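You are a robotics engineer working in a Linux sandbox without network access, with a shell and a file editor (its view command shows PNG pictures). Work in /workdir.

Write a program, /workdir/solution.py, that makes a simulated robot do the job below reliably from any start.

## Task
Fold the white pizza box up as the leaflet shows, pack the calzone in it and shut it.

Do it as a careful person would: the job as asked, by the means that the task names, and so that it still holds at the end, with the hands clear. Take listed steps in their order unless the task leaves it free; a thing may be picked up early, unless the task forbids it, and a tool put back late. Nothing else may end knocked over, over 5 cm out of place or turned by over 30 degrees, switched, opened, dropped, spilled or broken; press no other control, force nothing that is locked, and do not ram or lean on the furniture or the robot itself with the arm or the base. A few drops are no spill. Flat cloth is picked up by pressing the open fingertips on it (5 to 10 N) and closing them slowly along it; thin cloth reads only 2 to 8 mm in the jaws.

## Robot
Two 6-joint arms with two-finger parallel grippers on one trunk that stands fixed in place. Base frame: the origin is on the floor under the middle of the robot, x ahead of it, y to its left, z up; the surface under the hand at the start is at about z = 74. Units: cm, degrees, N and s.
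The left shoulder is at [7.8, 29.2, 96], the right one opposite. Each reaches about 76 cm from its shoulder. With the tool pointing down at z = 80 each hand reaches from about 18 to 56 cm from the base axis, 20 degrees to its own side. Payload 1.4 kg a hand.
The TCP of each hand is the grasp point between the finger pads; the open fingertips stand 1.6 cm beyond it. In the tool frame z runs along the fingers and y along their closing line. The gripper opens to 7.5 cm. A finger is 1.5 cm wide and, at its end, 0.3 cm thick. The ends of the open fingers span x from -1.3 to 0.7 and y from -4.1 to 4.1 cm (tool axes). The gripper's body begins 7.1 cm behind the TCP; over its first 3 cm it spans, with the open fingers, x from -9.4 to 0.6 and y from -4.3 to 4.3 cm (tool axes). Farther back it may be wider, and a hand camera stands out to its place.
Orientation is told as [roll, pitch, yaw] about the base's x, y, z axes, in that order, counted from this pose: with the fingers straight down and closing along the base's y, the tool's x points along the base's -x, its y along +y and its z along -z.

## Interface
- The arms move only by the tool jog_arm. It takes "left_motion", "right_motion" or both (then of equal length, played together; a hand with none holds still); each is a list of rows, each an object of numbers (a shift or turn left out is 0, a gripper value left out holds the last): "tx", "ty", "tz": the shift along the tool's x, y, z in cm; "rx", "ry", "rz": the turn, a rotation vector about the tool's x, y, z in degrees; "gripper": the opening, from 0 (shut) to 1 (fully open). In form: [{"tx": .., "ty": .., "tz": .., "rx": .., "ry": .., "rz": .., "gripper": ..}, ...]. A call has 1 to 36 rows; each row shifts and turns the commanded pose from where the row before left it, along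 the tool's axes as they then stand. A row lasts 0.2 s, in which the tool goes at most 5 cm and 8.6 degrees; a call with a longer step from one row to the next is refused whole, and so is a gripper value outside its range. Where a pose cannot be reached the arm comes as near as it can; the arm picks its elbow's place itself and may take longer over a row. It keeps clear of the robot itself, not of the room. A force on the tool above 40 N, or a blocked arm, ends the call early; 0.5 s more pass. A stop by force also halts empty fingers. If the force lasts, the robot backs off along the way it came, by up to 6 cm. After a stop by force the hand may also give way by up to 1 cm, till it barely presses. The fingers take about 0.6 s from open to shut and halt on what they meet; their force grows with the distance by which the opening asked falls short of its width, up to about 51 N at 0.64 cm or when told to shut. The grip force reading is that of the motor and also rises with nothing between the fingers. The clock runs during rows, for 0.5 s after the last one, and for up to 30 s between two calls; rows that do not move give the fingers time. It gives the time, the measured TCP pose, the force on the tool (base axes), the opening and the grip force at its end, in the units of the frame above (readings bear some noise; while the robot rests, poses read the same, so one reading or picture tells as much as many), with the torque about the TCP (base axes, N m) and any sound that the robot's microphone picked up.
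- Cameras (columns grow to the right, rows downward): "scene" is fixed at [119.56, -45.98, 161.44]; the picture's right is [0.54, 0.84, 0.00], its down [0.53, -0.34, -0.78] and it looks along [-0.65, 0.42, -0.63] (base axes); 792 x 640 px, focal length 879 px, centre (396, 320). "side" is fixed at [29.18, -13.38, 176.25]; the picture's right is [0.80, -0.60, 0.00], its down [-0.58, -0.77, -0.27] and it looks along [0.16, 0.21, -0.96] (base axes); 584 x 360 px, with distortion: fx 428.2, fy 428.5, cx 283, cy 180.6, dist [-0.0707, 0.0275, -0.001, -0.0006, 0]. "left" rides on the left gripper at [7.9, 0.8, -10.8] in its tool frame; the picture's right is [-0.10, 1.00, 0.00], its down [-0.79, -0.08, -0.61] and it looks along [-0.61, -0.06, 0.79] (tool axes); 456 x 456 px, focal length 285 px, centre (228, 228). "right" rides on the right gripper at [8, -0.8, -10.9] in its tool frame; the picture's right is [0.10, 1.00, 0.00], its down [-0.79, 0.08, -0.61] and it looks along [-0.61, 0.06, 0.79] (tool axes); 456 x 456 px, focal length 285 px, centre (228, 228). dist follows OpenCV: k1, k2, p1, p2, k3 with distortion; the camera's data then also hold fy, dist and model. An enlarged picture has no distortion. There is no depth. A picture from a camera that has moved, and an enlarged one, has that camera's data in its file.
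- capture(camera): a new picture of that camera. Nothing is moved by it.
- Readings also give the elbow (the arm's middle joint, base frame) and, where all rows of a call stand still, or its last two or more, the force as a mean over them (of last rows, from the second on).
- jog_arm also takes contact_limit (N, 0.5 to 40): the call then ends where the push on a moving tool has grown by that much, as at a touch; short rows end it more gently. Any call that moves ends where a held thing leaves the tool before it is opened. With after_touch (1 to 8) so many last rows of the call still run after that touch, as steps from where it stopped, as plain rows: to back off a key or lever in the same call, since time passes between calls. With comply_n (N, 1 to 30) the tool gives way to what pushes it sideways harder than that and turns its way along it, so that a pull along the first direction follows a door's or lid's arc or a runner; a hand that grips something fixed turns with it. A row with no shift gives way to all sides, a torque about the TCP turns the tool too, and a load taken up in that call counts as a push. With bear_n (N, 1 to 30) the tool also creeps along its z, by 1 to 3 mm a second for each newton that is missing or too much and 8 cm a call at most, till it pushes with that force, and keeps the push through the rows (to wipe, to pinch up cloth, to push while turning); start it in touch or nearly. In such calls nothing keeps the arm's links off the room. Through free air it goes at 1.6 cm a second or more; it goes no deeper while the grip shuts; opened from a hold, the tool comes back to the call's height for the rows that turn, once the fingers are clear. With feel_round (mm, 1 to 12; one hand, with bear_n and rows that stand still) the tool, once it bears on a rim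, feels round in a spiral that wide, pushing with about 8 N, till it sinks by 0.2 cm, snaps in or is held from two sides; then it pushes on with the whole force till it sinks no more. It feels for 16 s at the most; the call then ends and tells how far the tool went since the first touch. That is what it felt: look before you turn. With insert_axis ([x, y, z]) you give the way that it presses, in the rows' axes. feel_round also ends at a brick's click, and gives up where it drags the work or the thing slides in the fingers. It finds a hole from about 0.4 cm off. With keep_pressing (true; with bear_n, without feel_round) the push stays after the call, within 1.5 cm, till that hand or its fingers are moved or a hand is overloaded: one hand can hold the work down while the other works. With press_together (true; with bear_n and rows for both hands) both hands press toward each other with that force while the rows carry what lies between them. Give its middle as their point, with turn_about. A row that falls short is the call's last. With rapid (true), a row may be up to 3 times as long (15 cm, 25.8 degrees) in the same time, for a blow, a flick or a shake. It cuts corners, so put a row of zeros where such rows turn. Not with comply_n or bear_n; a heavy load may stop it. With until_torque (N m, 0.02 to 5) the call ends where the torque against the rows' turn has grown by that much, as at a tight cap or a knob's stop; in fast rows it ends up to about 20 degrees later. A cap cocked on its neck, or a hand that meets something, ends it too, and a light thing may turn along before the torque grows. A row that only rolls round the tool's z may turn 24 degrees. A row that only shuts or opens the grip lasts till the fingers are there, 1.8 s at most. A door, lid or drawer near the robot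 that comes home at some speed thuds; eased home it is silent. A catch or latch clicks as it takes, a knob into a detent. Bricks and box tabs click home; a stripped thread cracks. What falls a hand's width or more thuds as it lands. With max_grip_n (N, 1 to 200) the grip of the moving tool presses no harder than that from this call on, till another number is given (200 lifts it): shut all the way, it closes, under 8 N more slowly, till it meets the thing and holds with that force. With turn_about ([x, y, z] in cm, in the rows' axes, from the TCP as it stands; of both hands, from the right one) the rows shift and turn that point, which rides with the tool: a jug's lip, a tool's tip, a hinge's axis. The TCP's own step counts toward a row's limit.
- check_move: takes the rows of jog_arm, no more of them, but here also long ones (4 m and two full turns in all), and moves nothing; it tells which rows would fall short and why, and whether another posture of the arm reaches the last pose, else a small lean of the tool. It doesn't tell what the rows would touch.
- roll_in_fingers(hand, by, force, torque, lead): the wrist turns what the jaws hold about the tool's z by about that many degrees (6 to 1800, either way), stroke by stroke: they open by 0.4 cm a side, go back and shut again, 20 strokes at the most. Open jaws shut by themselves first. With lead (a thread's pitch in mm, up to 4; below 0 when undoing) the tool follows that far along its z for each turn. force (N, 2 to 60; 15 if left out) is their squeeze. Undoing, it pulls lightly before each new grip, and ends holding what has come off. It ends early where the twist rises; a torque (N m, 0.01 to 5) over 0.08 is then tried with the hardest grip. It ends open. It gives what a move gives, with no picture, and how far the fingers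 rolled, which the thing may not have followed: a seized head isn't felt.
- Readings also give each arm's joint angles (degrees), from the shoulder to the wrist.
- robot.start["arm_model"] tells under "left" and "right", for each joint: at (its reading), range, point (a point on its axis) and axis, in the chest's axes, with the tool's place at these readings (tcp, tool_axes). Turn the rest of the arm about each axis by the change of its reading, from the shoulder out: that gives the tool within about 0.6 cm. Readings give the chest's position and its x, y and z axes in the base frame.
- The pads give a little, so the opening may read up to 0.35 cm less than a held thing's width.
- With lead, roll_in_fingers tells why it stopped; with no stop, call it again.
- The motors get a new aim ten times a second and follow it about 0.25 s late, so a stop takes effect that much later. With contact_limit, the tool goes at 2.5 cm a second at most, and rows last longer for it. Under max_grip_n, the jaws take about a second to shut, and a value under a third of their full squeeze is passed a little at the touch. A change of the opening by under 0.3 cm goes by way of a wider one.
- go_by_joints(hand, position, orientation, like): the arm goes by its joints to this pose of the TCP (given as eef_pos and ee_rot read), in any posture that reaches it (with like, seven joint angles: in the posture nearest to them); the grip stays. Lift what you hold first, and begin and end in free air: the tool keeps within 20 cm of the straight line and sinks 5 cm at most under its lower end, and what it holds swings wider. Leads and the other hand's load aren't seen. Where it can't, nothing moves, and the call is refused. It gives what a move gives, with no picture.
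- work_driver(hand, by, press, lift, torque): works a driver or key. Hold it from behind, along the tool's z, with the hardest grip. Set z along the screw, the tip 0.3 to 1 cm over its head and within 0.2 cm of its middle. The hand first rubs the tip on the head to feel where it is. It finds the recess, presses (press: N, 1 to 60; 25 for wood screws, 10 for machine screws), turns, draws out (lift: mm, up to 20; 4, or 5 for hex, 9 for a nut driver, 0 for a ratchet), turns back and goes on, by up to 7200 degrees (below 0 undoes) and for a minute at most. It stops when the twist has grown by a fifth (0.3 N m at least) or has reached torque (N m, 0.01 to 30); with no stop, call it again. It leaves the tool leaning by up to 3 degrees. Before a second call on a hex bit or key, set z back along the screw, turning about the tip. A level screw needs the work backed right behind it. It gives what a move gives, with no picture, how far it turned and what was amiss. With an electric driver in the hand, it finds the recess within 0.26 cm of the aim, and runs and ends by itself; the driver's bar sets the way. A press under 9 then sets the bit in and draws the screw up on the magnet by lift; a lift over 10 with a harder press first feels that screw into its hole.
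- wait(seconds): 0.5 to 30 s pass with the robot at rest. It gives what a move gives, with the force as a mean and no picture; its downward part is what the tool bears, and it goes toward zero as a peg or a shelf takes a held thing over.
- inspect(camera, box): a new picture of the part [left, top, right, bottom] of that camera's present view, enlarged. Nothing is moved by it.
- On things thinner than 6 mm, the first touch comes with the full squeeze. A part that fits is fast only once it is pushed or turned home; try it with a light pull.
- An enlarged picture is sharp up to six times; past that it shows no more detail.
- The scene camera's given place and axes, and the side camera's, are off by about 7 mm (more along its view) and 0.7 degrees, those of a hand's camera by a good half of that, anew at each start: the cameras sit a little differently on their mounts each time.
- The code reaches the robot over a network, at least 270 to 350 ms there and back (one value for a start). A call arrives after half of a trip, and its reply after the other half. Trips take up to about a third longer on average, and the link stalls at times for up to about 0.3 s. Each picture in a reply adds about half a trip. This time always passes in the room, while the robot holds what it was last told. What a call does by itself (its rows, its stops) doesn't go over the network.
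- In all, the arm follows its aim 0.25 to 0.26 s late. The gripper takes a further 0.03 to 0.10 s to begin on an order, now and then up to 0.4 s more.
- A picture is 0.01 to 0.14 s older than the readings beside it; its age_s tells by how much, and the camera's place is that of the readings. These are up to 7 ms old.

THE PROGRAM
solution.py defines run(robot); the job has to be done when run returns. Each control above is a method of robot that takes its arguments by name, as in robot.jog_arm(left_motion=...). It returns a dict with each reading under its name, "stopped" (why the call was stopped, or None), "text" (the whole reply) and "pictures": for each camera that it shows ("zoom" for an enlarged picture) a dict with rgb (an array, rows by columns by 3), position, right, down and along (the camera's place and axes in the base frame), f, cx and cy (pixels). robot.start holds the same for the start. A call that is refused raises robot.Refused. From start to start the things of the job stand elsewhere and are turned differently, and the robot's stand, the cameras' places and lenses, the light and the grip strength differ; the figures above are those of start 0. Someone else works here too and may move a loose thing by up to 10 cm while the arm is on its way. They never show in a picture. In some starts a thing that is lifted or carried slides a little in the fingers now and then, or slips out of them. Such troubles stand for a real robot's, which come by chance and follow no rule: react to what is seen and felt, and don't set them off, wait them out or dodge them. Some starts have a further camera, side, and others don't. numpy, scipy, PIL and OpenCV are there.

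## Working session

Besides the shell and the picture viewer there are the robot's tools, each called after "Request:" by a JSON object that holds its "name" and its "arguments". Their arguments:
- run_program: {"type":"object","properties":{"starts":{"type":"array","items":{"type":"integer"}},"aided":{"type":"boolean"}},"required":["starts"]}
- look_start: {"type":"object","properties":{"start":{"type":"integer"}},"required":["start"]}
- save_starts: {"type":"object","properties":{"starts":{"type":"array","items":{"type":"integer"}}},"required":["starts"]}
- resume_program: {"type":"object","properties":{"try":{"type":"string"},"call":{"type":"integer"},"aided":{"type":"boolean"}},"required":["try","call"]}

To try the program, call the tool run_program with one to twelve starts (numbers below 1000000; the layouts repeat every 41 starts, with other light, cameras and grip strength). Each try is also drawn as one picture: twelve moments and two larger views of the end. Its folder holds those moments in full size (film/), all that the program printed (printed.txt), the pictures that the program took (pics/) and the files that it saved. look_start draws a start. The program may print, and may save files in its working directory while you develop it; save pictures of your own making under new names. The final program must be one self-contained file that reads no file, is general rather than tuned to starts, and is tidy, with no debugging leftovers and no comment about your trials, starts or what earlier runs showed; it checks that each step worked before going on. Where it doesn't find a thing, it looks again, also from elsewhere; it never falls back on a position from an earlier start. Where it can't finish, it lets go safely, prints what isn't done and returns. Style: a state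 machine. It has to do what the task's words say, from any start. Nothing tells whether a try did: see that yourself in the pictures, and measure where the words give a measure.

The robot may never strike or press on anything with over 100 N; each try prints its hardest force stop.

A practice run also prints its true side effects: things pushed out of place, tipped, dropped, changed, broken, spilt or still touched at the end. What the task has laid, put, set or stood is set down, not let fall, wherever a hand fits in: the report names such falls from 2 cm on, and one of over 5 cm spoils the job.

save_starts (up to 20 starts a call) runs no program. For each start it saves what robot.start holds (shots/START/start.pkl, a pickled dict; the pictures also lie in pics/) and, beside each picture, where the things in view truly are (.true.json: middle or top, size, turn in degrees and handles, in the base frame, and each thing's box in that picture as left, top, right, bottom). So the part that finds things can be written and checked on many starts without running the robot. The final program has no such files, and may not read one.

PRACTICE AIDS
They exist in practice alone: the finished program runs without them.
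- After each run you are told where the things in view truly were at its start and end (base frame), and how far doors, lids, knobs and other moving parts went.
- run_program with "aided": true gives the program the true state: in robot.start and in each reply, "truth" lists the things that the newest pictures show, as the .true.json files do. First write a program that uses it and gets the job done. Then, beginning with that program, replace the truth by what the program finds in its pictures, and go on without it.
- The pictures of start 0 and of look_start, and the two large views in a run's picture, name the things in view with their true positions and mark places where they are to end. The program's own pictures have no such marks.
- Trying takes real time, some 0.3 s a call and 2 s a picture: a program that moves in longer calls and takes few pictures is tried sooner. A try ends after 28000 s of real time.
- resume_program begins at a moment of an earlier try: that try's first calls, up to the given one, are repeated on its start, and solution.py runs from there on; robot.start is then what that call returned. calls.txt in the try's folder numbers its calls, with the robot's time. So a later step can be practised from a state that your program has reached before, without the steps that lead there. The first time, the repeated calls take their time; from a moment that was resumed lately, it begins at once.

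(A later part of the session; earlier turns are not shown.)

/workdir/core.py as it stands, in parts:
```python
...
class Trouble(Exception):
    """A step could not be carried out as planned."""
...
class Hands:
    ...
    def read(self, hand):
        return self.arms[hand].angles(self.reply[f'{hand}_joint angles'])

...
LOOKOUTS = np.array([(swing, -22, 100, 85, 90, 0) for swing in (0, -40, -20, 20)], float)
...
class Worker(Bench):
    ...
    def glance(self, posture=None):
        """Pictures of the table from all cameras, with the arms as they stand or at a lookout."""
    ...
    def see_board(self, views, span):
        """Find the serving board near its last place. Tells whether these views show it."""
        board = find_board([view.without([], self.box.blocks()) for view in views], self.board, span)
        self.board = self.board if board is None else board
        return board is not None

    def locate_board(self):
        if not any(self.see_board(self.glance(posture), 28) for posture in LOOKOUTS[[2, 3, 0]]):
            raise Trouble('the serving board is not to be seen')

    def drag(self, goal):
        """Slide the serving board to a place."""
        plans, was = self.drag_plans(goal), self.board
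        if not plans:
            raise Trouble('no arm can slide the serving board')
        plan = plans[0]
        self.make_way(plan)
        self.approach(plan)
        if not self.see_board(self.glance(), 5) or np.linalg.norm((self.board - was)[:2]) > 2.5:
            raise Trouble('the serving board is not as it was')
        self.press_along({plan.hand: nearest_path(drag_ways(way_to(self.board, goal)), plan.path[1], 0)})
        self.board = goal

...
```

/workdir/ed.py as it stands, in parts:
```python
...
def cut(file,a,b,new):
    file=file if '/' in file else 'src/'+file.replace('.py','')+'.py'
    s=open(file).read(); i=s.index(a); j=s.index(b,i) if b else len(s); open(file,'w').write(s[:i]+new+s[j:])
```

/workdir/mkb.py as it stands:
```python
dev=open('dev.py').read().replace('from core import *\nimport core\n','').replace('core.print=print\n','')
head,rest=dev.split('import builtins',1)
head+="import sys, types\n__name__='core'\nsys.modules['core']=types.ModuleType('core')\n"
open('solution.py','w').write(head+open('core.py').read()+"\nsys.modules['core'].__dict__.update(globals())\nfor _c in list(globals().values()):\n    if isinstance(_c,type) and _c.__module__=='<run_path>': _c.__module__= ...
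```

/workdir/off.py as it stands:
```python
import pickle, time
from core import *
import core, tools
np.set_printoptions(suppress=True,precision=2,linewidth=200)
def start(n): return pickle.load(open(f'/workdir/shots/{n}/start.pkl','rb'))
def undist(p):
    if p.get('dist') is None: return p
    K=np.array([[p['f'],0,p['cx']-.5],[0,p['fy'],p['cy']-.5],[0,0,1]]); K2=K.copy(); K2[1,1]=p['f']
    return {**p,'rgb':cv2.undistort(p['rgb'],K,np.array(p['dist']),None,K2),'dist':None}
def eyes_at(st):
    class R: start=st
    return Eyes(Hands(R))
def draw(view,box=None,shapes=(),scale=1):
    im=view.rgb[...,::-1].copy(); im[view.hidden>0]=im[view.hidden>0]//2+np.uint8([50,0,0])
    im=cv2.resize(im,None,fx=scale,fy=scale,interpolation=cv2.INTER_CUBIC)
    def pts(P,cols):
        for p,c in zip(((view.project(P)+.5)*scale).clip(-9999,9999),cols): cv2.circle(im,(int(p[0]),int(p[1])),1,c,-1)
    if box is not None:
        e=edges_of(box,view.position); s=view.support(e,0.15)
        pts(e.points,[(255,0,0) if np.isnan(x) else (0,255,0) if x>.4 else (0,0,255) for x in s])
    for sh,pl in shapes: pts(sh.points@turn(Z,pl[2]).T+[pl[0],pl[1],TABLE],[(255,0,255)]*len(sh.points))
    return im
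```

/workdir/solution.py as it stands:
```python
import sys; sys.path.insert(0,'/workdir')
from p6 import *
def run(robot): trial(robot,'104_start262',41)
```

```bash
cd /workdir && cat > /tmp/p.py <<'EOF'
from ed import *
cut('j_work','    def locate_board(self):','    def drag(self','''    def locate_board(self):
        """Find the serving board from two lookouts at least, so that no arm or shadow misleads."""
        views = self.glance(LOOKOUTS[2])
        for posture in LOOKOUTS[[3, 0]]:
            views += self.glance(posture)
            if self.see_board(views, 28):
                return
        raise Trouble('the serving board is not to be seen')

''')
EOF
PYTHONPATH=. python3 /tmp/p.py && python3 mk.py; sleep 45; cat /tmp/m1.txt; cat src/b_arm.py src/c_box.py
```

```text
3 cpu 33 sim 1132 calls 482 iw:1 <raising the side walls: the serving board is in the way> DRAG[ 72. -29. 169.] [38,2,50 0s] S ls:1 ls:1 rs:0 [38,-4,38 1s] Cr rs:1 ls:1 rs:2 [32,-4,14 1s] Cl rs:2 [44,-18,22 5s] Cr ls:3 ls:0 rs:0 [28,-2,6 3s] Cr fw:1 [38,-12,18 1s] Cr lf:2 lf:1 [46,-20,22 0s] Cr llw:0 [50,-22,6 2s] Cr llw:1 [48,-22,26 0s] Cr rlw:0 rlw:2 bw:2 pick [32,4,10 1s] Cr bw:3 DRAG[ 53. -13. 169.] bw:3 <DONE>


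# ---------------------------------------------------------------- the arms

JOINTS = [0, 1, 3, 4, 5, 6]
MIDDLE = np.array([0, 0, 0, 0, 90.0, 0])
DOWN = np.diag([-1.0, 1.0, -1.0])
TIP = 1.6
NO_FORCE = np.zeros(3)
JAWS = 7.5
# Spots on the hand, in tool axes from the middle between the fingertips.
FINGERTIPS, HEEL = np.zeros(3), np.array([-9.2, 0, -8.9])
STIFFNESS = np.array([75, 75, 75, 13, 12, 10.0])
# The robot takes an arm for blocked when a joint is about 10 degrees from where it is told to be.
MOST_STRAIN = 7.5
NEAREST_WRIST = 11.0
# How an arm stands beyond what its motors read: its turn and shift as a whole (degrees, cm) and its joints' offsets;
# the turn and shift that go with a degree's offset of each wrist joint; and the joints' sag, in degrees per N m.
USUAL_ERRORS = np.array([-0.07, -0.92, -0.1, 0.15, 0.03, -0.14, 0, 0.14, 0.35, 0, 0, 0])
WRIST_COUPLING = np.array([(0, 0, 0, 0.42, 0, -0.05), (0.05, 0.04, 0.24, 0, 0.16, 0), (0, 0, 0, 0, -0.07, 0)])
SAG = np.array([0, 0.05, -0.03, 0.56, 1.05, 0.6])
# Balls (x, y, z, radius) round the hand, in tool axes from the middle between the fingertips.
FINGER = np.array([(-0.2, 0, -0.6, 0.6), (-0.8, 0.2, -2.2, 1.2), (-1.7, 0.5, -4.4, 2.0), (-1.2, 0.8, -7.2, 1.8),
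                   (-4.6, 0.8, -7.2, 1.8)])
PALM = np.array([(-1.6, 3.0, -10.3, 2.4), (-1.6, -3.0, -10.3, 2.4), (-7.2, 3.0, -10.3, 2.4), (-7.2, -3.0, -10.3, 2.4),
                 (-4.4, 0, -12.0, 3.6), (-4.4, 0, -17.5, 3.6), (1.5, 0, -14.5, 1.3), (4.8, 0, -14.0, 1.3),
                 (8.6, 0, -13.2, 2.2)])
LINK_RADII = np.array([4.5, 3.8, 4.6, 3.2, 3.2, 3.2, 3.2, 3.6, 4.4, 3.4, 3.4, 3.4, 3.4])
RADII = np.r_[FINGER[:, 3], FINGER[:, 3], PALM[:, 3], LINK_RADII]
FINGER_BALLS = 2 * len(FINGER)


def hand_balls(tip, axes, gap):
    half = np.asarray(gap, float)[..., None, None] / 2 * Y
    finger = FINGER[:, :3] + half
    return tip[..., None, :] + np.concatenate([finger, finger * [1, -1, 1], PALM[:, :3] + 0 * half], -2) @ inverse(axes)


class Arm:
    """Kinematics of one arm. A pose is the point between the fingertips and the tool's axes."""

    def __init__(self, start, hand):
        self.name, model = hand, start['arm_model'][hand]
        mirror = np.sign(model['axis'][0][2])
        self.signs = np.array([mirror, 1, 1, 1, mirror, mirror])
        at = self.angles(model['at'])
        points = np.array(model['point'])[JOINTS] + start['chest position']
        self.limits = np.sort([self.angles(end) for end in np.transpose(model['range'])], 0).T
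        self.foot = points[0] * [1, 1, 0]
        flat = (points - self.foot) @ turn(Z, at[0])
        upper, fore = flat[2] - flat[1], flat[3] - flat[2]
        self.shoulder = flat[1] * [1, 0, 1]
        self.upper, self.fore = np.linalg.norm(upper), np.linalg.norm(fore)
        self.bend = np.degrees(np.arctan2(fore[0], fore[2])) - at[1] - at[2]
        pitch = at[1:4].sum()
        down = np.array([sin(pitch), 0, cos(pitch)])
        self.neck = (flat[4] - flat[3]) @ down
        wrist = points[3] + self.neck * apply(turn(Z, at[0]), down)
        self.hand = np.array(model['tool_axes']) @ (np.add(model['tcp'], start['chest position']) - wrist) + TIP * Z
        self.pivot = self.foot + Z * 90
        self.turned, self.shift, self.offsets = np.eye(3), np.zeros(3), np.zeros(6)

    def adopt(self, errors):
        """Take the arm to err by this much more than usual."""
        stand, self.offsets = np.split(USUAL_ERRORS + errors, 2)
        stand = stand + self.offsets[3:] @ WRIST_COUPLING
        self.turned = from_vector(stand[:3])
        self.shift = self.pivot + stand[3:] - self.turned @ self.pivot

    def nominal(self, points):
        """Where points of the arm would be if it stood as its model says."""
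        return (points - self.shift) @ self.turned

    def angles(self, reading):
        """Joint readings, counted the same way round on both arms."""
        return MIDDLE + self.signs * (np.array(reading, float)[JOINTS] - MIDDLE)

    def chain(self, q):
        """Points on the six joint axes, the axes, and the pose."""
        q = np.asarray(q, float)
        out, side = level(q[..., 0]), level(q[..., 0] + 90)

        def ray(angle):
            return out * sin(angle)[..., None] + Z * cos(angle)[..., None]

        pitch = q[..., 1:4].sum(-1)
        shoulder = self.foot + out * self.shoulder[0] + Z * self.shoulder[2]
        elbow = shoulder + self.upper * ray(q[..., 1])
        neck = elbow + self.fore * ray(q[..., 1] + q[..., 2] + self.bend)
        wrist = neck + self.neck * ray(pitch)
        axes = turn(Z, q[..., 0]) @ turn(Y, pitch - 180) @ turn(X, 90 - q[..., 4]) @ turn(Z, -q[..., 5]) @ DOWN
        points = np.stack([self.foot + 0 * out, shoulder, elbow, neck, wrist, wrist], -2)
        lines = np.stack([Z + 0 * out, side, side, side, ray(pitch + 90), axes[..., 2]], -2)
        tip = wrist + apply(axes, self.hand)
        return points @ self.turned.T + self.shift, lines @ self.turned.T, tip @ self.turned.T + self.shift, self.turned @ axes

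    def pose(self, q):
        return self.chain(q)[2:]

    def solve(self, tip, axes):
        """Joint angles for poses, and how many degrees they keep from the nearest limit."""
        axes = self.turned.T @ axes
        wrist = self.nominal(tip) - apply(axes, self.hand) - self.foot
        q1 = bearing(wrist)
        local = turn(Z, -q1) @ axes @ DOWN
        pitch = 180 + np.degrees(np.arctan2(local[..., 0, 2], local[..., 2, 2]))
        q5 = 90 + np.degrees(np.arcsin(np.clip(local[..., 1, 2], -1, 1)))
        q6 = -np.degrees(np.arctan2(local[..., 1, 0], local[..., 1, 1]))
        out = np.hypot(wrist[..., 0], wrist[..., 1]) - self.shoulder[0] - self.neck * sin(pitch)
        up = wrist[..., 2] - self.shoulder[2] - self.neck * cos(pitch)
        stretch = (out ** 2 + up ** 2 - self.upper ** 2 - self.fore ** 2) / (2 * self.upper * self.fore)
        elbow = np.degrees(np.arccos(np.clip(stretch, -1, 1)))
        q2 = np.degrees(np.arctan2(out, up) - np.arctan2(self.fore * sin(elbow), self.upper + self.fore * cos(elbow)))
        q3 = elbow - self.bend
        q = np.stack(np.broadcast_arrays(q1, q2, q3, pitch - q2 - q3, q5, q6), -1)
        room = np.minimum(q - self.limits[:, 0], self.limits[:, 1] - q).min(-1)
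        room = np.minimum(room, 2 * (np.hypot(wrist[..., 0], wrist[..., 1]) - NEAREST_WRIST))
        return q, np.minimum(room, (elbow - 22) / 2 - 100 * np.maximum(stretch - 1, 0))

    def outreach(self, q):
        """By how much the wrist is farther out from the first joint's axis than it must be."""
        return ((self.nominal(self.chain(q)[0][..., 4, :]) - self.foot) * level(q[..., 0])).sum(-1) - NEAREST_WRIST

    def balls(self, q, gap=0.0):
        """Middles of the balls that enclose the arm; their radii are RADII."""
        points, lines, tip, axes = self.chain(q)
        shoulder, elbow, neck, wrist = (points[..., k, :] for k in range(1, 5))
        fore = unit(neck - elbow)
        crook = neck - self.fore * cos(self.bend) * (
            fore * cos(self.bend) - np.cross(lines[..., 2, :], fore) * sin(self.bend))
        links = [wrist - 6.0 * lines[..., 4, :], (neck + wrist) / 2 - 4.0 * lines[..., 4, :]]
        links += [neck + (crook - neck) * share for share in (0, 0.2, 0.4, 0.6, 0.8, 1.0)]
        links += [elbow + (shoulder - elbow) * share for share in (0, 0.2, 0.4, 0.6, 0.8)]
        return np.concatenate([hand_balls(tip, axes, gap), np.stack(links, -2)], -2)

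    def load(self, q):
        """Torque of the arm's own weight on each joint, N m."""
        points, lines, tip, axes = self.chain(q)
        middles = [(points[..., 1, :] + points[..., 2, :]) / 2, (points[..., 2, :] + points[..., 3, :]) / 2,
                   points[..., 4, :], points[..., 4, :], tip + apply(axes, [-4, 0, -12.6])]
        total = 0
        for link, (mass, middle) in enumerate(zip((1.3, 0.9, 0.4, 0.4, 0.75), middles), 1):
            torque = np.sum(lines * np.cross(middle[..., None, :] - points, -0.0981 * mass * Z), -1)
            total = total + torque * (np.arange(6) <= link)
        return total

    def error(self, q):
        """True joint angles less those that the motors read."""
        return self.offsets + SAG * self.load(q)

    def levers(self, q, spot=FINGERTIPS):
        """How far a spot on the hand moves for a turn of each joint, cm per radian."""
        points, lines, tip, axes = self.chain(q)
        return np.cross(lines, (tip + apply(axes, spot))[..., None, :] - points)

    def give(self, q):
        """How far a force moves the fingertips, cm per N."""
        levers = self.levers(q)
        return levers.T @ (levers / STIFFNESS[:, None]) / 100

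    def strain(self, q, force, spot=FINGERTIPS):
        """By how many degrees the joints give when a spot on the hand presses with this force."""
        return np.degrees(apply(self.levers(q, spot), force) / 100 / STIFFNESS)

    def told(self, q, force=NO_FORCE, spot=FINGERTIPS):
        """The joint angles to ask for, so that the arm truly stands at these and presses with this force."""
        strain = self.strain(q, force, spot)
        strain = strain / np.maximum(np.abs(strain).max(-1, keepdims=True) / MOST_STRAIN, 1)
        return np.clip(q - self.error(q) + strain, *self.limits.T)

    def guarded(self, q, gap, force):
        """The arm's balls where the robot's own guard takes them to be."""
        return self.nominal(self.balls(self.told(q, force), gap))

    def shells(self, q, gap, force=NO_FORCE):
        """The arm's balls where they truly are and where they are taken to be."""
        return np.stack([self.balls(q, gap), self.guarded(q, gap, force)], -3)


def arm_gap(these, those, radii=RADII):
    """The least distance between two arms' shells; leading dimensions broadcast."""
    these, those = (np.float32(shells - [30, 0, 95]) for shells in (these, those))
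    squares = (these ** 2).sum(-1)[..., None] + (those ** 2).sum(-1)[..., None, :] - 2 * these @ inverse(those)
    return (np.sqrt(np.abs(squares)) - np.float32(radii[:, None] + radii)).min((-1, -2, -3))


# ---------------------------------------------------------------- the box

CARD = 0.3
SIDES = {'left': -1, 'right': 1}
ENDS = {'front': -1, 'back': 1}
# A panel hangs on its parent at a point, reaches out from it in a direction and has an outline. All are
# given in the flat blank: from the middle of the base, u to the right and v toward the lid.
Panel = namedtuple('Panel', 'parent hinge out outline')
Block = namedtuple('Block', 'middle axes half')


def blank_panels():
    def whole(half):
        return half + [(-u, v) for u, v in reversed(half)]

    panels = {
        'base': Panel(None, (0, 0), (0, -1), whole([(8.65, -9.15), (8.65, 9.15)])),
        'front wall': Panel('base', (0, -9.15), (0, -1), whole([(8.82, -14.46), (8.82, -9.15)])),
        'wall top': Panel('front wall', (0, -14.46), (0, -1), whole([(8.42, -15.12), (8.42, -14.46)])),
        'inner wall': Panel('wall top', (0, -15.12), (0, -1), whole(
            [(3.0, -20.37), (3.25, -20.7), (6.3, -20.7), (6.55, -20.37), (8.13, -20.37), (8.42, -15.12)])),
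        'back wall': Panel('base', (0, 9.15), (0, 1), whole([(8.7, 9.15), (8.7, 14.46)])),
        'lid': Panel('back wall', (0, 14.46), (0, 1), whole([(8.33, 14.46), (8.33, 31.79)])),
        'lid flap': Panel('lid', (0, 31.79), (0, 1), whole([(7.7, 31.85), (6.56, 36.25)]))}
    wing = [(8.2, 15.0), (9.03, 15.15), (10.07, 15.83), (11.03, 16.94), (11.9, 18.4), (12.74, 19.95), (12.74, 29.4),
            (8.2, 31.2)]
    ear = [(9.05, 8.82), (13.83, 8.82), (13.83, 12.8), (12.85, 14.8), (9.05, 14.8)]
    for side, s in SIDES.items():
        panels[f'{side} side'] = Panel('base', (8.65 * s, 0), (s, 0),
                                       [(8.65 * s, -8.9), (13.98 * s, -8.9), (13.98 * s, 8.9), (8.65 * s, 8.9)][::s])
        panels[f'{side} lid wing'] = Panel('lid', (8.2 * s, 24.5), (s, 0), [(u * s, v) for u, v in wing][::s])
        for end, e in ENDS.items():
            panels[f'{side} {end} ear'] = Panel(f'{side} side', (8.65 * s, 8.82 * e), (0, e),
                                                [(u * s, v * e) for u, v in ear][::s * e])
    return {name: Panel(p.parent, np.r_[p.hinge, 0.0], np.r_[p.out, 0.0], np.array([(u, v, 0) for u, v in p.outline]))
            for name, p in panels.items()}


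PANELS = blank_panels()


def width(name):
    """How far a panel reaches from its crease."""
    panel = PANELS[name]
    return ((panel.outline - panel.hinge) @ panel.out).max()


def carried_by(name):
    """A panel and all that hang on it."""
    return [name] + [other for child, p in PANELS.items() if p.parent == name for other in carried_by(child)]


FRONT = carried_by('front wall')
LATCHED = {'front wall': 90, 'wall top': 80, 'inner wall': 100, 'left side': 90, 'right side': 90,
           'left front ear': 90, 'right front ear': 90}
SHUT = {'back wall': 88, 'lid': 93, 'lid flap': 86, 'left lid wing': 90, 'right lid wing': 90}


class Box:
    """Where the box lies, and by how many degrees each crease is folded."""

    def __init__(self, middle, yaw, angles=None):
        self.middle, self.yaw = np.array([middle[0], middle[1], TABLE]), float(yaw)
        self.angles = {**dict.fromkeys(PANELS, 0.0), **(angles or {})}
        self.axes = turn(Z, yaw)
        self.u, self.v = self.axes[:, 0], self.axes[:, 1]
        self.frames = {'base': (self.axes, self.middle + Z * CARD / 2)}

    def folded(self, angles):
        return Box(self.middle, self.yaw, {**self.angles, **angles})

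    @property
    def slope(self):
        """The lid's angle from lying flat: 180 when it is shut."""
        return self.angles['back wall'] + self.angles['lid']

    @property
    def bend(self):
        """The inner wall's angle from the front wall: 180 when it is rolled in."""
        return self.angles['wall top'] + self.angles['inner wall']

    @property
    def latched(self):
        return self.angles['front wall'] > 82 and self.bend > 165

    @property
    def settled(self):
        """The creases that other panels hold as they are."""
        ears = ['left front ear', 'right front ear'] * (self.angles['front wall'] > 35)
        return ears + (FRONT + ['left side', 'right side']) * self.latched

    def rim(self):
        """Points all along the panels' edges."""
        outlines = [self.outline(name) for name in PANELS]
        return np.concatenate([np.linspace(a, b, int(np.linalg.norm(b - a) / 2) + 1, endpoint=False)
                               for outline in outlines for a, b in zip(outline, np.roll(outline, 1, 0))])

    def at(self, u, v, height=0.0):
        return self.middle + apply(self.axes, np.stack(np.broadcast_arrays(u, v, height), -1))

    def frame(self, name):
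        """The turn and the shift that take a panel's middle plane from the flat blank to the room."""
        if name not in self.frames:
            panel = PANELS[name]
            axes, shift = self.frame(panel.parent)
            fold = turn((panel.out[1], -panel.out[0], 0), self.angles[name])
            self.frames[name] = axes @ fold, shift + axes @ (panel.hinge - fold @ panel.hinge)
        return self.frames[name]

    def crease(self, name):
        """A point on a panel's crease, the way it points when flat, and the way it folds."""
        axes, shift = self.frame(PANELS[name].parent)
        return shift + axes @ PANELS[name].hinge, axes @ PANELS[name].out, axes[:, 2]

    def outline(self, name):
        axes, shift = self.frame(name)
        return shift + PANELS[name].outline @ axes.T

    def blocks(self, without=()):
        """The panels that stand off the table, as things to keep clear of."""
        blocks = []
        for name, panel in PANELS.items():
            if name not in without and self.outline(name)[:, 2].max() > TABLE + 1.8:
                axes, shift = self.frame(name)
                low, high = panel.outline.min(0), panel.outline.max(0)
                blocks.append(Block(shift + axes @ (low + high) / 2, axes, (high - low + Z * CARD) / 2))
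        return blocks


def front_folded(box, wall, bend):
    """The box with its front wall at one angle, and the inner wall bent from that by another."""
    top = np.interp(bend, (0, 60, 120, 180), (0, 8, 35, 80))
    return box.folded({'front wall': wall, 'wall top': top, 'inner wall': bend - top})
```

```bash
cd /workdir && cat /tmp/m1.txt; python3 mkb.py && python3 -c "
import ast;ast.parse(open('solution.py').read())" && tail -5 solution.py && pkill -f mock.py
```

```text
3 cpu 33 sim 1132 calls 482 iw:1 <raising the side walls: the serving board is in the way> DRAG[ 72. -29. 169.] [38,2,50 0s] S ls:1 ls:1 rs:0 [38,-4,38 1s] Cr rs:1 ls:1 rs:2 [32,-4,14 1s] Cl rs:2 [44,-18,22 5s] Cr ls:3 ls:0 rs:0 [28,-2,6 3s] Cr fw:1 [38,-12,18 1s] Cr lf:2 lf:1 [46,-20,22 0s] Cr llw:0 [50,-22,6 2s] Cr llw:1 [48,-22,26 0s] Cr rlw:0 rlw:2 bw:2 pick [32,4,10 1s] Cr bw:3 DRAG[ 53. -13. 169.] bw:3 <DONE>
        return r
    s.traced={}; hands.play=g

def run(robot):
    d=Dev(robot); d.LIMIT=3600; d.TROUBLES=12; d.SHARE=9; traced(d,[]); d.go()
```

Request:
{"name": "run_program", "arguments": {"starts": [262,329,330,333,334,335,339,340,341,342,347,349], "aided": true}}

```text
start 262: the program ran to its end; ended at 1809 s after 909 calls; force stops 0; side effects: none; picture: runs/113_start262/film.png
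truly, at the start (base frame, cm): white pizza box middle [35.1, 16.4, 74.1], turned -17.0 degrees; calzone middle [54.6, -19.5, 76.7], turned 132.0 degrees; white pizza box inside top [35.2, 16.6, 74.3], turned -17.0 degrees; white pizza box back wall middle [38.6, 27.7, 74.1], turned to -0.0 degrees (shut 90.0, open 0.0); white pizza box left side middle [24.3, 19.8, 74.1], turned to 0.0 degrees (shut 90.0, open 0.0); white pizza box left back ear middle [27.8, 31.0, 74.1], turned to 0.0 degrees (shut 90.0, open 0.0); white pizza box right side middle [45.9, 13.1, 74.1], turned to 0.0 degrees (shut 90.0, open 0.0); white pizza box front wall middle [31.6, 5.1, 74.1], turned to -0.0 degrees (shut 90.0, open 0.0); white pizza box right back ear middle [49.4, 24.3, 74.1], turned to 0.0 degrees (shut 90.0, open 0.0); white pizza box left front ear middle [20.8, 8.5, 74.1], turned to -0.0 degrees (shut 90.0, open 0.0); white pizza box wall top middle [30.7, 2.3, 74.1], turned to -0.0 degrees (shut 90.0, open 0.0); white pizza box lid middle [42.0, 38.5, 74.1], turned to 0.0 degrees (shut 90.0, open 0.0); white pizza box left lid wing middle [32.2, 41.9, 74.1], turned to 0.0 degrees (shut 90.0, open 0.0); white pizza box right front ear middle [42.4, 1.8, 74.1], turned to -0.0 degrees (shut 90.0, open 0.0); white pizza box inner wall middle [29.8, -0.5, 74.1], turned to -0.0 degrees (shut 90.0, open 0.0); white pizza box right lid wing middle [51.9, 35.8, 74.1], turned to 0.0 degrees (shut 90.0, open 0.0)
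truly, at the end (base frame, cm): white pizza box middle [30.7, -12.4, 74.1], turned 12.0 degrees; calzone middle [30.8, -12.4, 75.8], turned 132.0 degrees; white pizza box inside top [30.7, -12.2, 74.3], turned 12.0 degrees; white pizza box right back ear middle [34.5, -2.6, 76.8], turned to 90.0 degrees (shut 90.0, open 0.0); white pizza box back wall middle [28.8, -3.3, 76.8], turned to 87.8 degrees (shut 90.0, open 0.0); white pizza box lid middle [30.6, -11.7, 79.1], turned to 94.4 degrees (shut 90.0, open 0.0); white pizza box left back ear middle [23.3, -4.9, 76.8], turned to 89.6 degrees (shut 90.0, open 0.0); white pizza box right lid wing middle [38.5, -10.3, 77.0], turned to 93.1 degrees (shut 90.0, open 0.0); white pizza box right side middle [39.1, -10.6, 76.8], turned to 90.9 degrees (shut 90.0, open 0.0); white pizza box left lid wing middle [22.9, -13.6, 77.1], turned to 98.5 degrees (shut 90.0, open 0.0); white pizza box left side middle [22.2, -14.2, 76.8], turned to 89.6 degrees (shut 90.0, open 0.0); white pizza box wall top middle [32.5, -21.0, 79.5], turned to 84.1 degrees (shut 90.0, open 0.0); white pizza box right front ear middle [38.1, -19.9, 76.8], turned to 89.6 degrees (shut 90.0, open 0.0); white pizza box lid flap middle [32.4, -20.2, 76.6], turned to 85.4 degrees (shut 90.0, open 0.0); white pizza box inner wall middle [32.5, -20.7, 76.9], turned to 95.1 degrees (shut 90.0, open 0.0); white pizza box front wall middle [32.6, -21.4, 76.8], turned to 89.5 degrees (shut 90.0, open 0.0)
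truly, parts that move: white pizza box back wall turns from 90 (shut) to 0 (open) degrees: -0 at the start, -0.6 to 90.5 on the way, 87.8 at the end; white pizza box left side turns from 90 (shut) to 0 (open) degrees: 0 at the start, 0 to 148.7 on the way, 89.6 at the end; white pizza box left back ear turns from 90 (shut) to 0 (open) degrees: 0 at the start, -36.4 to 155.2 on the way, 89.6 at the end; white pizza box right side turns from 90 (shut) to 0 (open) degrees: 0 at the start, 0 to 159.4 on the way, 90.9 at the end; white pizza box front wall turns from 90 (shut) to 0 (open) degrees: -0 at the start, -0.2 to 90.6 on the way, 89.5 at the end; white pizza box right back ear turns from 90 (shut) to 0 (open) degrees: 0 at the start, -73.6 to 157 on the way, 90 at the end; white pizza box left front ear turns from 90 (shut) to 0 (open) degrees: -0 at the start, -33.9 to 147.1 on the way, 89.6 at the end; white pizza box wall top turns from 90 (shut) to 0 (open) degrees: -0 at the start, -0.7 to 90.2 on the way, 84.1 at the end

start 329: the program ran to its end; ended at 1727 s after 849 calls; force stops 0; side effects: none; picture: runs/113_start329/film.png
truly, at the start (base frame, cm): white pizza box middle [46.9, 19.1, 74.1], turned 75.0 degrees; calzone middle [69.1, -7.4, 76.7], turned 170.0 degrees; white pizza box inside top [46.7, 19.2, 74.3], turned 75.0 degrees; white pizza box back wall middle [35.5, 22.2, 74.1], turned to -0.0 degrees (shut 90.0, open 0.0); white pizza box right back ear middle [38.5, 33.1, 74.1], turned to 0.0 degrees (shut 90.0, open 0.0); white pizza box lid middle [24.6, 25.2, 74.1], turned to 0.0 degrees (shut 90.0, open 0.0); white pizza box right lid wing middle [26.9, 35.2, 74.1], turned to 0.0 degrees (shut 90.0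, open 0.0); white pizza box right side middle [49.9, 30.1, 74.1], turned to 0.0 degrees (shut 90.0, open 0.0); white pizza box left back ear middle [32.6, 11.3, 74.1], turned to 0.0 degrees (shut 90.0, open 0.0); white pizza box left lid wing middle [21.5, 15.4, 74.1], turned to 0.0 degrees (shut 90.0, open 0.0); white pizza box left side middle [43.9, 8.2, 74.1], turned to 0.0 degrees (shut 90.0, open 0.0); white pizza box lid flap middle [14.1, 28.0, 74.1], turned to 0.0 degrees (shut 90.0, open 0.0); white pizza box front wall middle [58.3, 16.0, 74.1], turned to -0.0 degrees (shut 90.0, open 0.0); white pizza box right front ear middle [61.2, 27.0, 74.1], turned to -0.0 degrees (shut 90.0, open 0.0); pizza box leaflet middle [64.3, 44.4, 87.3], turned -47.0 degrees; white pizza box wall top middle [61.2, 15.2, 74.1], turned to -0.0 degrees (shut 90.0, open 0.0)
truly, at the end (base frame, cm): white pizza box middle [43.8, 1.4, 74.1], turned 33.0 degrees; calzone middle [44.7, 2.0, 75.8], turned -150.0 degrees; white pizza box inside top [43.7, 1.6, 74.3], turned 33.0 degrees; white pizza box wall top middle [48.6, -6.0, 79.5], turned to 84.0 degrees (shut 90.0, open 0.0); white pizza box left front ear middle [43.8, -9.1, 76.8], turned to 89.6 degrees (shut 90.0, open 0.0); white pizza box inner wall middle [48.4, -5.7, 76.9], turned to 95.2 degrees (shut 90.0, open 0.0); white pizza box front wall middle [48.8, -6.3, 76.8], turned to 89.5 degrees (shut 90.0, open 0.0); white pizza box lid flap middle [48.2, -5.3, 76.6], turned to 85.5 degrees (shut 90.0, open 0.0); white pizza box lid middle [43.5, 2.0, 79.1], turned to 94.3 degrees (shut 90.0, open 0.0); white pizza box left lid wing middle [37.0, -2.5, 77.1], turned to 99.8 degrees (shut 90.0, open 0.0); white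 pizza box left side middle [36.6, -3.3, 76.8], turned to 89.6 degrees (shut 90.0, open 0.0); white pizza box right front ear middle [53.4, -2.9, 76.7], turned to 89.6 degrees (shut 90.0, open 0.0); white pizza box right lid wing middle [50.4, 6.2, 77.0], turned to 93.7 degrees (shut 90.0, open 0.0); white pizza box right side middle [51.1, 6.1, 76.8], turned to 91.0 degrees (shut 90.0, open 0.0); white pizza box left back ear middle [34.2, 5.7, 76.8], turned to 89.7 degrees (shut 90.0, open 0.0); white pizza box back wall middle [38.8, 9.2, 76.8], turned to 87.8 degrees (shut 90.0, open 0.0)
truly, parts that move: white pizza box back wall turns from 90 (shut) to 0 (open) degrees: -0 at the start, -0.4 to 90.5 on the way, 87.8 at the end; white pizza box right back ear turns from 90 (shut) to 0 (open) degrees: 0 at the start, -75.4 to 155 on the way, 89.6 at the end; white pizza box lid turns from 90 (shut) to 0 (open) degrees: 0 at the start, -2.7 to 94.4 on the way, 94.3 at the end; white pizza box right lid wing turns from 90 (shut) to 0 (open) degrees: 0 at the start, 0 to 160.3 on the way, 93.7 at the end; white pizza box right side turns from 90 (shut) to 0 (open) degrees: 0 at the start, 0 to 160 on the way, 91 at the end; white pizza box left back ear turns from 90 (shut) to 0 (open) degrees: 0 at the start, -70.7 to 155 on the way, 89.7 at the end; white pizza box left lid wing turns from 90 (shut) to 0 (open) degrees: 0 at the start, 0 to 167.5 on the way, 99.8 at the end; white pizza box left side turns from 90 (shut) to 0 (open) degrees: 0 at the start, 0 to 158.5 on the way, 89.6 at the end

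start 330: the program ran to its end; ended at 1613 s after 819 calls; force stops 0; side effects: none; picture: runs/113_start330/film.png
truly, at the start (base frame, cm): white pizza box middle [37.8, 5.1, 74.1], turned 16.0 degrees; calzone middle [70.5, -13.7, 76.7], turned -47.0 degrees; white pizza box inside top [37.7, 5.3, 74.3], turned 16.0 degrees; white pizza box back wall middle [34.5, 16.5, 74.1], turned to -0.0 degrees (shut 90.0, open 0.0); white pizza box left back ear middle [23.7, 13.3, 74.1], turned to 0.0 degrees (shut 90.0, open 0.0); white pizza box left side middle [26.9, 2.0, 74.1], turned to -0.0 degrees (shut 90.0, open 0.0); white pizza box lid middle [31.4, 27.4, 74.1], turned to 0.0 degrees (shut 90.0, open 0.0); white pizza box left lid wing middle [21.5, 24.9, 74.1], turned to 0.0 degrees (shut 90.0, open 0.0); white pizza box right back ear middle [45.4, 19.5, 74.1], turned to 0.0 degrees (shut 90.0, open 0.0); white pizza box right side middle [48.6, 8.2, 74.1], turned to 0.0 degrees (shut 90.0, open 0.0); white pizza box right lid wing middle [41.2, 30.5, 74.1], turned to 0.0 degrees (shut 90.0, open 0.0); white pizza box front wall middle [41.0, -6.3, 74.1], turned to -0.0 degrees (shut 90.0, open 0.0); white pizza box left front ear middle [30.1, -9.3, 74.1], turned to -0.0 degrees (shut 90.0, open 0.0); white pizza box wall top middle [41.8, -9.1, 74.1], turned to -0.0 degrees (shut 90.0, open 0.0); white pizza box lid flap middle [28.5, 37.8, 74.1], turned to 0.0 degrees (shut 90.0, open 0.0); white pizza box right front ear middle [51.8, -3.1, 74.1], turned to -0.0 degrees (shut 90.0, open 0.0)
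truly, at the end (base frame, cm): white pizza box middle [41.0, -10.6, 74.1], turned 6.0 degrees; calzone middle [42.6, -10.4, 75.8], turned -3.0 degrees; white pizza box inside top [41.0, -10.4, 74.3], turned 6.0 degrees; white pizza box wall top middle [42.0, -19.4, 79.5], turned to 86.4 degrees (shut 90.0, open 0.0); white pizza box left front ear middle [36.3, -20.0, 76.8], turned to 89.6 degrees (shut 90.0, open 0.0); white pizza box front wall middle [42.0, -19.7, 76.8], turned to 89.5 degrees (shut 90.0, open 0.0); pizza box leaflet middle [61.0, 33.3, 87.3], turned -54.0 degrees; white pizza box inner wall middle [41.9, -19.0, 76.9], turned to 92.8 degrees (shut 90.0, open 0.0); white pizza box lid flap middle [41.9, -18.5, 76.6], turned to 85.4 degrees (shut 90.0, open 0.0); white pizza box left side middle [32.4, -11.5, 76.8], turned to 89.6 degrees (shut 90.0, open 0.0); white pizza box left lid wing middle [33.0, -11.0, 77.0], turned to 94.3 degrees (shut 90.0, open 0.0); white pizza box right front ear middle [47.7, -18.7, 76.8], turned to 89.6 degrees (shut 90.0, open 0.0); white pizza box lid middle [40.9, -9.9, 79.1], turned to 94.4 degrees (shut 90.0, open 0.0)
truly, parts that move: white pizza box back wall turns from 90 (shut) to 0 (open) degrees: -0 at the start, -1.2 to 90.5 on the way, 87.8 at the end; white pizza box left back ear turns from 90 (shut) to 0 (open) degrees: 0 at the start, -27.9 to 150.8 on the way, 90.2 at the end; white pizza box left side turns from 90 (shut) to 0 (open) degrees: -0 at the start, -0 to 146.4 on the way, 89.6 at the end; white pizza box lid turns from 90 (shut) to 0 (open) degrees: 0 at the start, -2.8 to 94.4 on the way, 94.4 at the end; white pizza box left lid wing turns from 90 (shut) to 0 (open) degrees: 0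 at the start, 0 to 167.3 on the way, 94.3 at the end; white pizza box right back ear turns from 90 (shut) to 0 (open) degrees: 0 at the start, -36.9 to 156.8 on the way, 89.8 at the end; white pizza box right side turns from 90 (shut) to 0 (open) degrees: 0 at the start, 0 to 148.9 on the way, 89.7 at the end; white pizza box right lid wing turns from 90 (shut) to 0 (open) degrees: 0 at the start, 0 to 162 on the way, 96.2 at the end

start 333: the program ran to its end; ended at 1534 s after 764 calls; force stops 0; side effects: none; picture: runs/113_start333/film.png
truly, at the start (base frame, cm): white pizza box middle [29.2, 7.2, 74.1], turned 46.0 degrees; calzone middle [66.6, -18.5, 76.7], turned 19.0 degrees; white pizza box inside top [29.1, 7.3, 74.3], turned 46.0 degrees; white pizza box right side middle [37.1, 15.3, 74.1], turned to 0.0 degrees (shut 90.0, open 0.0); white pizza box back wall middle [20.8, 15.5, 74.1], turned to -0.0 degrees (shut 90.0, open 0.0); white pizza box right back ear middle [28.7, 23.5, 74.1], turned to 0.0 degrees (shut 90.0, open 0.0); white pizza box front wall middle [37.7, -1.1, 74.1], turned to -0.0 degrees (shut 90.0, open 0.0); white pizza box right front ear middle [45.5, 7.0, 74.1], turned to -0.0 degrees (shut 90.0, open 0.0); white pizza box left side middle [21.3, -0.9, 74.1], turned to 0.0 degrees (shut 90.0, open 0.0); white pizza box wall top middle [39.8, -3.2, 74.1], turned to -0.0 degrees (shut 90.0, open 0.0); white pizza box left back ear middle [12.9, 7.3, 74.1], turned to 0.0 degrees (shut 90.0, open 0.0); white pizza box inner wall middle [41.9, -5.2, 74.1], turned to -0.0 degrees (shut 90.0, open 0.0); white pizza box left front ear middle [29.7, -9.1, 74.1], turned to -0.0 degrees (shut 90.0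, open 0.0); pizza box leaflet middle [57.9, 22.4, 87.3], turned -42.0 degrees; white pizza box lid middle [12.7, 23.4, 74.1], turned to 0.0 degrees (shut 90.0, open 0.0); white pizza box right lid wing middle [19.6, 31.0, 74.1], turned to 0.0 degrees (shut 90.0, open 0.0)
truly, at the end (base frame, cm): white pizza box middle [40.2, -11.9, 74.1], turned 18.0 degrees; calzone middle [40.5, -12.1, 75.8], turned 13.0 degrees; white pizza box inside top [40.2, -11.8, 74.3], turned 18.0 degrees; white pizza box left front ear middle [37.6, -22.1, 76.8], turned to 89.6 degrees (shut 90.0, open 0.0); white pizza box wall top middle [43.0, -20.3, 79.4], turned to 91.3 degrees (shut 90.0, open 0.0); white pizza box front wall middle [43.1, -20.6, 76.8], turned to 89.5 degrees (shut 90.0, open 0.0); white pizza box inner wall middle [42.9, -20.0, 76.8], turned to 87.9 degrees (shut 90.0, open 0.0); white pizza box lid flap middle [42.7, -19.5, 76.6], turned to 85.4 degrees (shut 90.0, open 0.0); white pizza box left side middle [32.0, -14.6, 76.8], turned to 90.0 degrees (shut 90.0, open 0.0); white pizza box left lid wing middle [32.7, -13.9, 77.1], turned to 100.1 degrees (shut 90.0, open 0.0); white pizza box lid middle [40.0, -11.2, 79.1], turned to 94.4 degrees (shut 90.0, open 0.0); white pizza box right front ear middle [48.4, -18.5, 76.8], turned to 89.6 degrees (shut 90.0, open 0.0); pizza box leaflet middle [57.9, 22.4, 87.3], turned -42.0 degrees
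truly, parts that move: white pizza box right side turns from 90 (shut) to 0 (open) degrees: 0 at the start, 0 to 158.8 on the way, 90.7 at the end; white pizza box back wall turns from 90 (shut) to 0 (open) degrees: -0 at the start, -0.5 to 90.5 on the way, 87.8 at the end; white pizza box right back ear turns from 90 (shut) to 0 (open) degrees: 0 at the start, -71.7 to 152.7 on the way, 89.6 at the end; white pizza box front wall turns from 90 (shut) to 0 (open) degrees: -0 at the start, -0.4 to 90.6 on the way, 89.5 at the end; white pizza box right front ear turns from 90 (shut) to 0 (open) degrees: -0 at the start, -71.7 to 149.4 on the way, 89.6 at the end; white pizza box left side turns from 90 (shut) to 0 (open) degrees: 0 at the start, 0 to 158.4 on the way, 90 at the end; white pizza box wall top turns from 90 (shut) to 0 (open) degrees: -0 at the start, -0 to 93.4 on the way, 91.3 at the end; white pizza box left back ear turns from 90 (shut) to 0 (open) degrees: 0 at the start, -70.4 to 157.9 on the way, 93.8 at the end

start 334: the program ran to its end; ended at 1627 s after 806 calls; force stops 0; side effects: none; picture: runs/113_start334/film.png
truly, at the start (base frame, cm): white pizza box middle [43.2, 12.7, 74.1], turned 75.0 degrees; calzone middle [60.4, -13.2, 76.7], turned 24.0 degrees; white pizza box inside top [43.0, 12.7, 74.3], turned 75.0 degrees; white pizza box back wall middle [31.8, 15.7, 74.1], turned to -0.0 degrees (shut 90.0, open 0.0); white pizza box lid middle [20.8, 18.6, 74.1], turned to 0.0 degrees (shut 90.0, open 0.0); white pizza box right back ear middle [34.7, 26.6, 74.1], turned to 0.0 degrees (shut 90.0, open 0.0); white pizza box right lid wing middle [23.1, 28.6, 74.1], turned to 0.0 degrees (shut 90.0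, open 0.0); white pizza box left back ear middle [28.9, 4.8, 74.1], turned to 0.0 degrees (shut 90.0, open 0.0); white pizza box left lid wing middle [17.9, 8.8, 74.1], turned to 0.0 degrees (shut 90.0, open 0.0); white pizza box lid flap middle [10.4, 21.4, 74.1], turned to 0.0 degrees (shut 90.0, open 0.0); white pizza box right side middle [46.1, 23.6, 74.1], turned to 0.0 degrees (shut 90.0, open 0.0); white pizza box left side middle [40.3, 1.8, 74.1], turned to 0.0 degrees (shut 90.0, open 0.0); white pizza box front wall middle [54.6, 9.7, 74.1], turned to -0.0 degrees (shut 90.0, open 0.0); white pizza box right front ear middle [57.5, 20.6, 74.1], turned to -0.0 degrees (shut 90.0, open 0.0); white pizza box left front ear middle [51.7, -1.2, 74.1], turned to -0.0 degrees (shut 90.0, open 0.0); white pizza box wall top middle [57.5, 8.9, 74.1], turned to -0.0 degrees (shut 90.0, open 0.0)
truly, at the end (base frame, cm): white pizza box middle [37.1, -0.1, 74.1], turned 14.0 degrees; calzone middle [37.5, -0.1, 75.8], turned -9.0 degrees; white pizza box inside top [37.1, 0.1, 74.3], turned 14.0 degrees; pizza box leaflet middle [60.4, 38.3, 87.3], turned -52.0 degrees; white pizza box left front ear middle [33.8, -10.1, 76.8], turned to 89.6 degrees (shut 90.0, open 0.0); white pizza box wall top middle [39.3, -8.6, 79.5], turned to 86.3 degrees (shut 90.0, open 0.0); white pizza box back wall middle [34.8, 8.9, 76.8], turned to 87.8 degrees (shut 90.0, open 0.0); white pizza box front wall middle [39.4, -9.0, 76.8], turned to 89.5 degrees (shut 90.0, open 0.0); white pizza box right back ear middle [40.4, 9.9, 76.7], turned to 89.6 degrees (shut 90.0, open 0.0); white pizza box left back ear middle [29.3, 7.1, 76.8], turned to 89.7 degrees (shut 90.0, open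 0.0); white pizza box inner wall middle [39.2, -8.3, 76.9], turned to 92.9 degrees (shut 90.0, open 0.0)
truly, parts that move: white pizza box back wall turns from 90 (shut) to 0 (open) degrees: -0 at the start, -0.6 to 90.5 on the way, 87.8 at the end; white pizza box lid turns from 90 (shut) to 0 (open) degrees: 0 at the start, -3.1 to 94.3 on the way, 94.3 at the end; white pizza box right back ear turns from 90 (shut) to 0 (open) degrees: 0 at the start, -74.7 to 150.9 on the way, 89.6 at the end; white pizza box right lid wing turns from 90 (shut) to 0 (open) degrees: 0 at the start, 0 to 163.2 on the way, 95.5 at the end; white pizza box left back ear turns from 90 (shut) to 0 (open) degrees: 0 at the start, -72.6 to 152 on the way, 89.7 at the end; white pizza box left lid wing turns from 90 (shut) to 0 (open) degrees: 0 at the start, 0 to 162.9 on the way, 97 at the end; white pizza box lid flap turns from 90 (shut) to 0 (open) degrees: 0 at the start, 0 to 117.2 on the way, 85.5 at the end; white pizza box right side turns from 90 (shut) to 0 (open) degrees: 0 at the start, 0 to 159.8 on the way, 91.3 at the end

start 335: the program ran to its end; ended at 1535 s after 737 calls; force stops 0; side effects: none; picture: runs/113_start335/film.png
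truly, at the start (base frame, cm): white pizza box middle [40.4, 10.3, 74.1], turned 66.0 degrees; calzone middle [59.2, -16.7, 76.7], turned -6.0 degrees; white pizza box inside top [40.2, 10.3, 74.3], turned 66.0 degrees; white pizza box back wall middle [29.6, 15.1, 74.1], turned to -0.0 degrees (shut 90.0, open 0.0); white pizza box left back ear middle [25.0, 4.8, 74.1], turned to 0.0 degrees (shut 90.0, open 0.0); white pizza box right back ear middle [34.3, 25.4, 74.1], turned to 0.0 degrees (shut 90.0, open 0.0); white pizza box lid middle [19.3, 19.8, 74.1], turned to 0.0 degrees (shut 90.0, open 0.0); white pizza box left side middle [35.7, -0.1, 74.1], turned to 0.0 degrees (shut 90.0, open 0.0); white pizza box left lid wing middle [14.7, 10.6, 74.1], turned to 0.0 degrees (shut 90.0, open 0.0); white pizza box right side middle [45.0, 20.6, 74.1], turned to 0.0 degrees (shut 90.0, open 0.0); white pizza box right lid wing middle [23.2, 29.3, 74.1], turned to 0.0 degrees (shut 90.0, open 0.0); white pizza box front wall middle [51.1, 5.4, 74.1], turned to -0.0 degrees (shut 90.0, open 0.0); white pizza box lid flap middle [9.4, 24.3, 74.1], turned to 0.0 degrees (shut 90.0, open 0.0); white pizza box left front ear middle [46.4, -4.9, 74.1], turned to -0.0 degrees (shut 90.0, open 0.0); white pizza box wall top middle [53.9, 4.1, 74.1], turned to -0.0 degrees (shut 90.0, open 0.0); white pizza box right front ear middle [55.7, 15.7, 74.1], turned to -0.0 degrees (shut 90.0, open 0.0)
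truly, at the end (base frame, cm): white pizza box middle [34.7, -1.6, 74.1], turned 6.0 degrees; calzone middle [35.1, -1.4, 75.8], turned 35.0 degrees; white pizza box inside top [34.6, -1.4, 74.3], turned 6.0 degrees; white pizza box left back ear middle [28.0, 6.6, 76.8], turned to 89.5 degrees (shut 90.0, open 0.0); white pizza box back wall middle [33.7, 7.6, 76.8], turned to 87.8 degrees (shut 90.0, open 0.0); white pizza box left lid wing middle [26.6, -2.0, 77.0], turned to 93.0 degrees (shut 90.0, open 0.0); white pizza box left side middle [26.0, -2.5, 76.8], turned to 89.6 degrees (shut 90.0, open 0.0); white pizza box lid middle [34.6, -0.9, 79.1], turned to 94.3 degrees (shut 90.0, open 0.0); white pizza box right back ear middle [39.3, 7.8, 76.7], turned to 89.5 degrees (shut 90.0, open 0.0); white pizza box right lid wing middle [42.6, -0.3, 77.1], turned to 95.6 degrees (shut 90.0, open 0.0); white pizza box left front ear middle [29.9, -11.0, 76.8], turned to 89.6 degrees (shut 90.0, open 0.0); white pizza box right side middle [43.2, -0.7, 76.8], turned to 91.2 degrees (shut 90.0, open 0.0); white pizza box wall top middle [35.6, -10.4, 79.5], turned to 84.9 degrees (shut 90.0, open 0.0); white pizza box lid flap middle [35.5, -9.5, 76.6], turned to 85.5 degrees (shut 90.0, open 0.0); white pizza box inner wall middle [35.6, -10.0, 76.9], turned to 94.3 degrees (shut 90.0, open 0.0); white pizza box front wall middle [35.7, -10.7, 76.8], turned to 89.5 degrees (shut 90.0, open 0.0)
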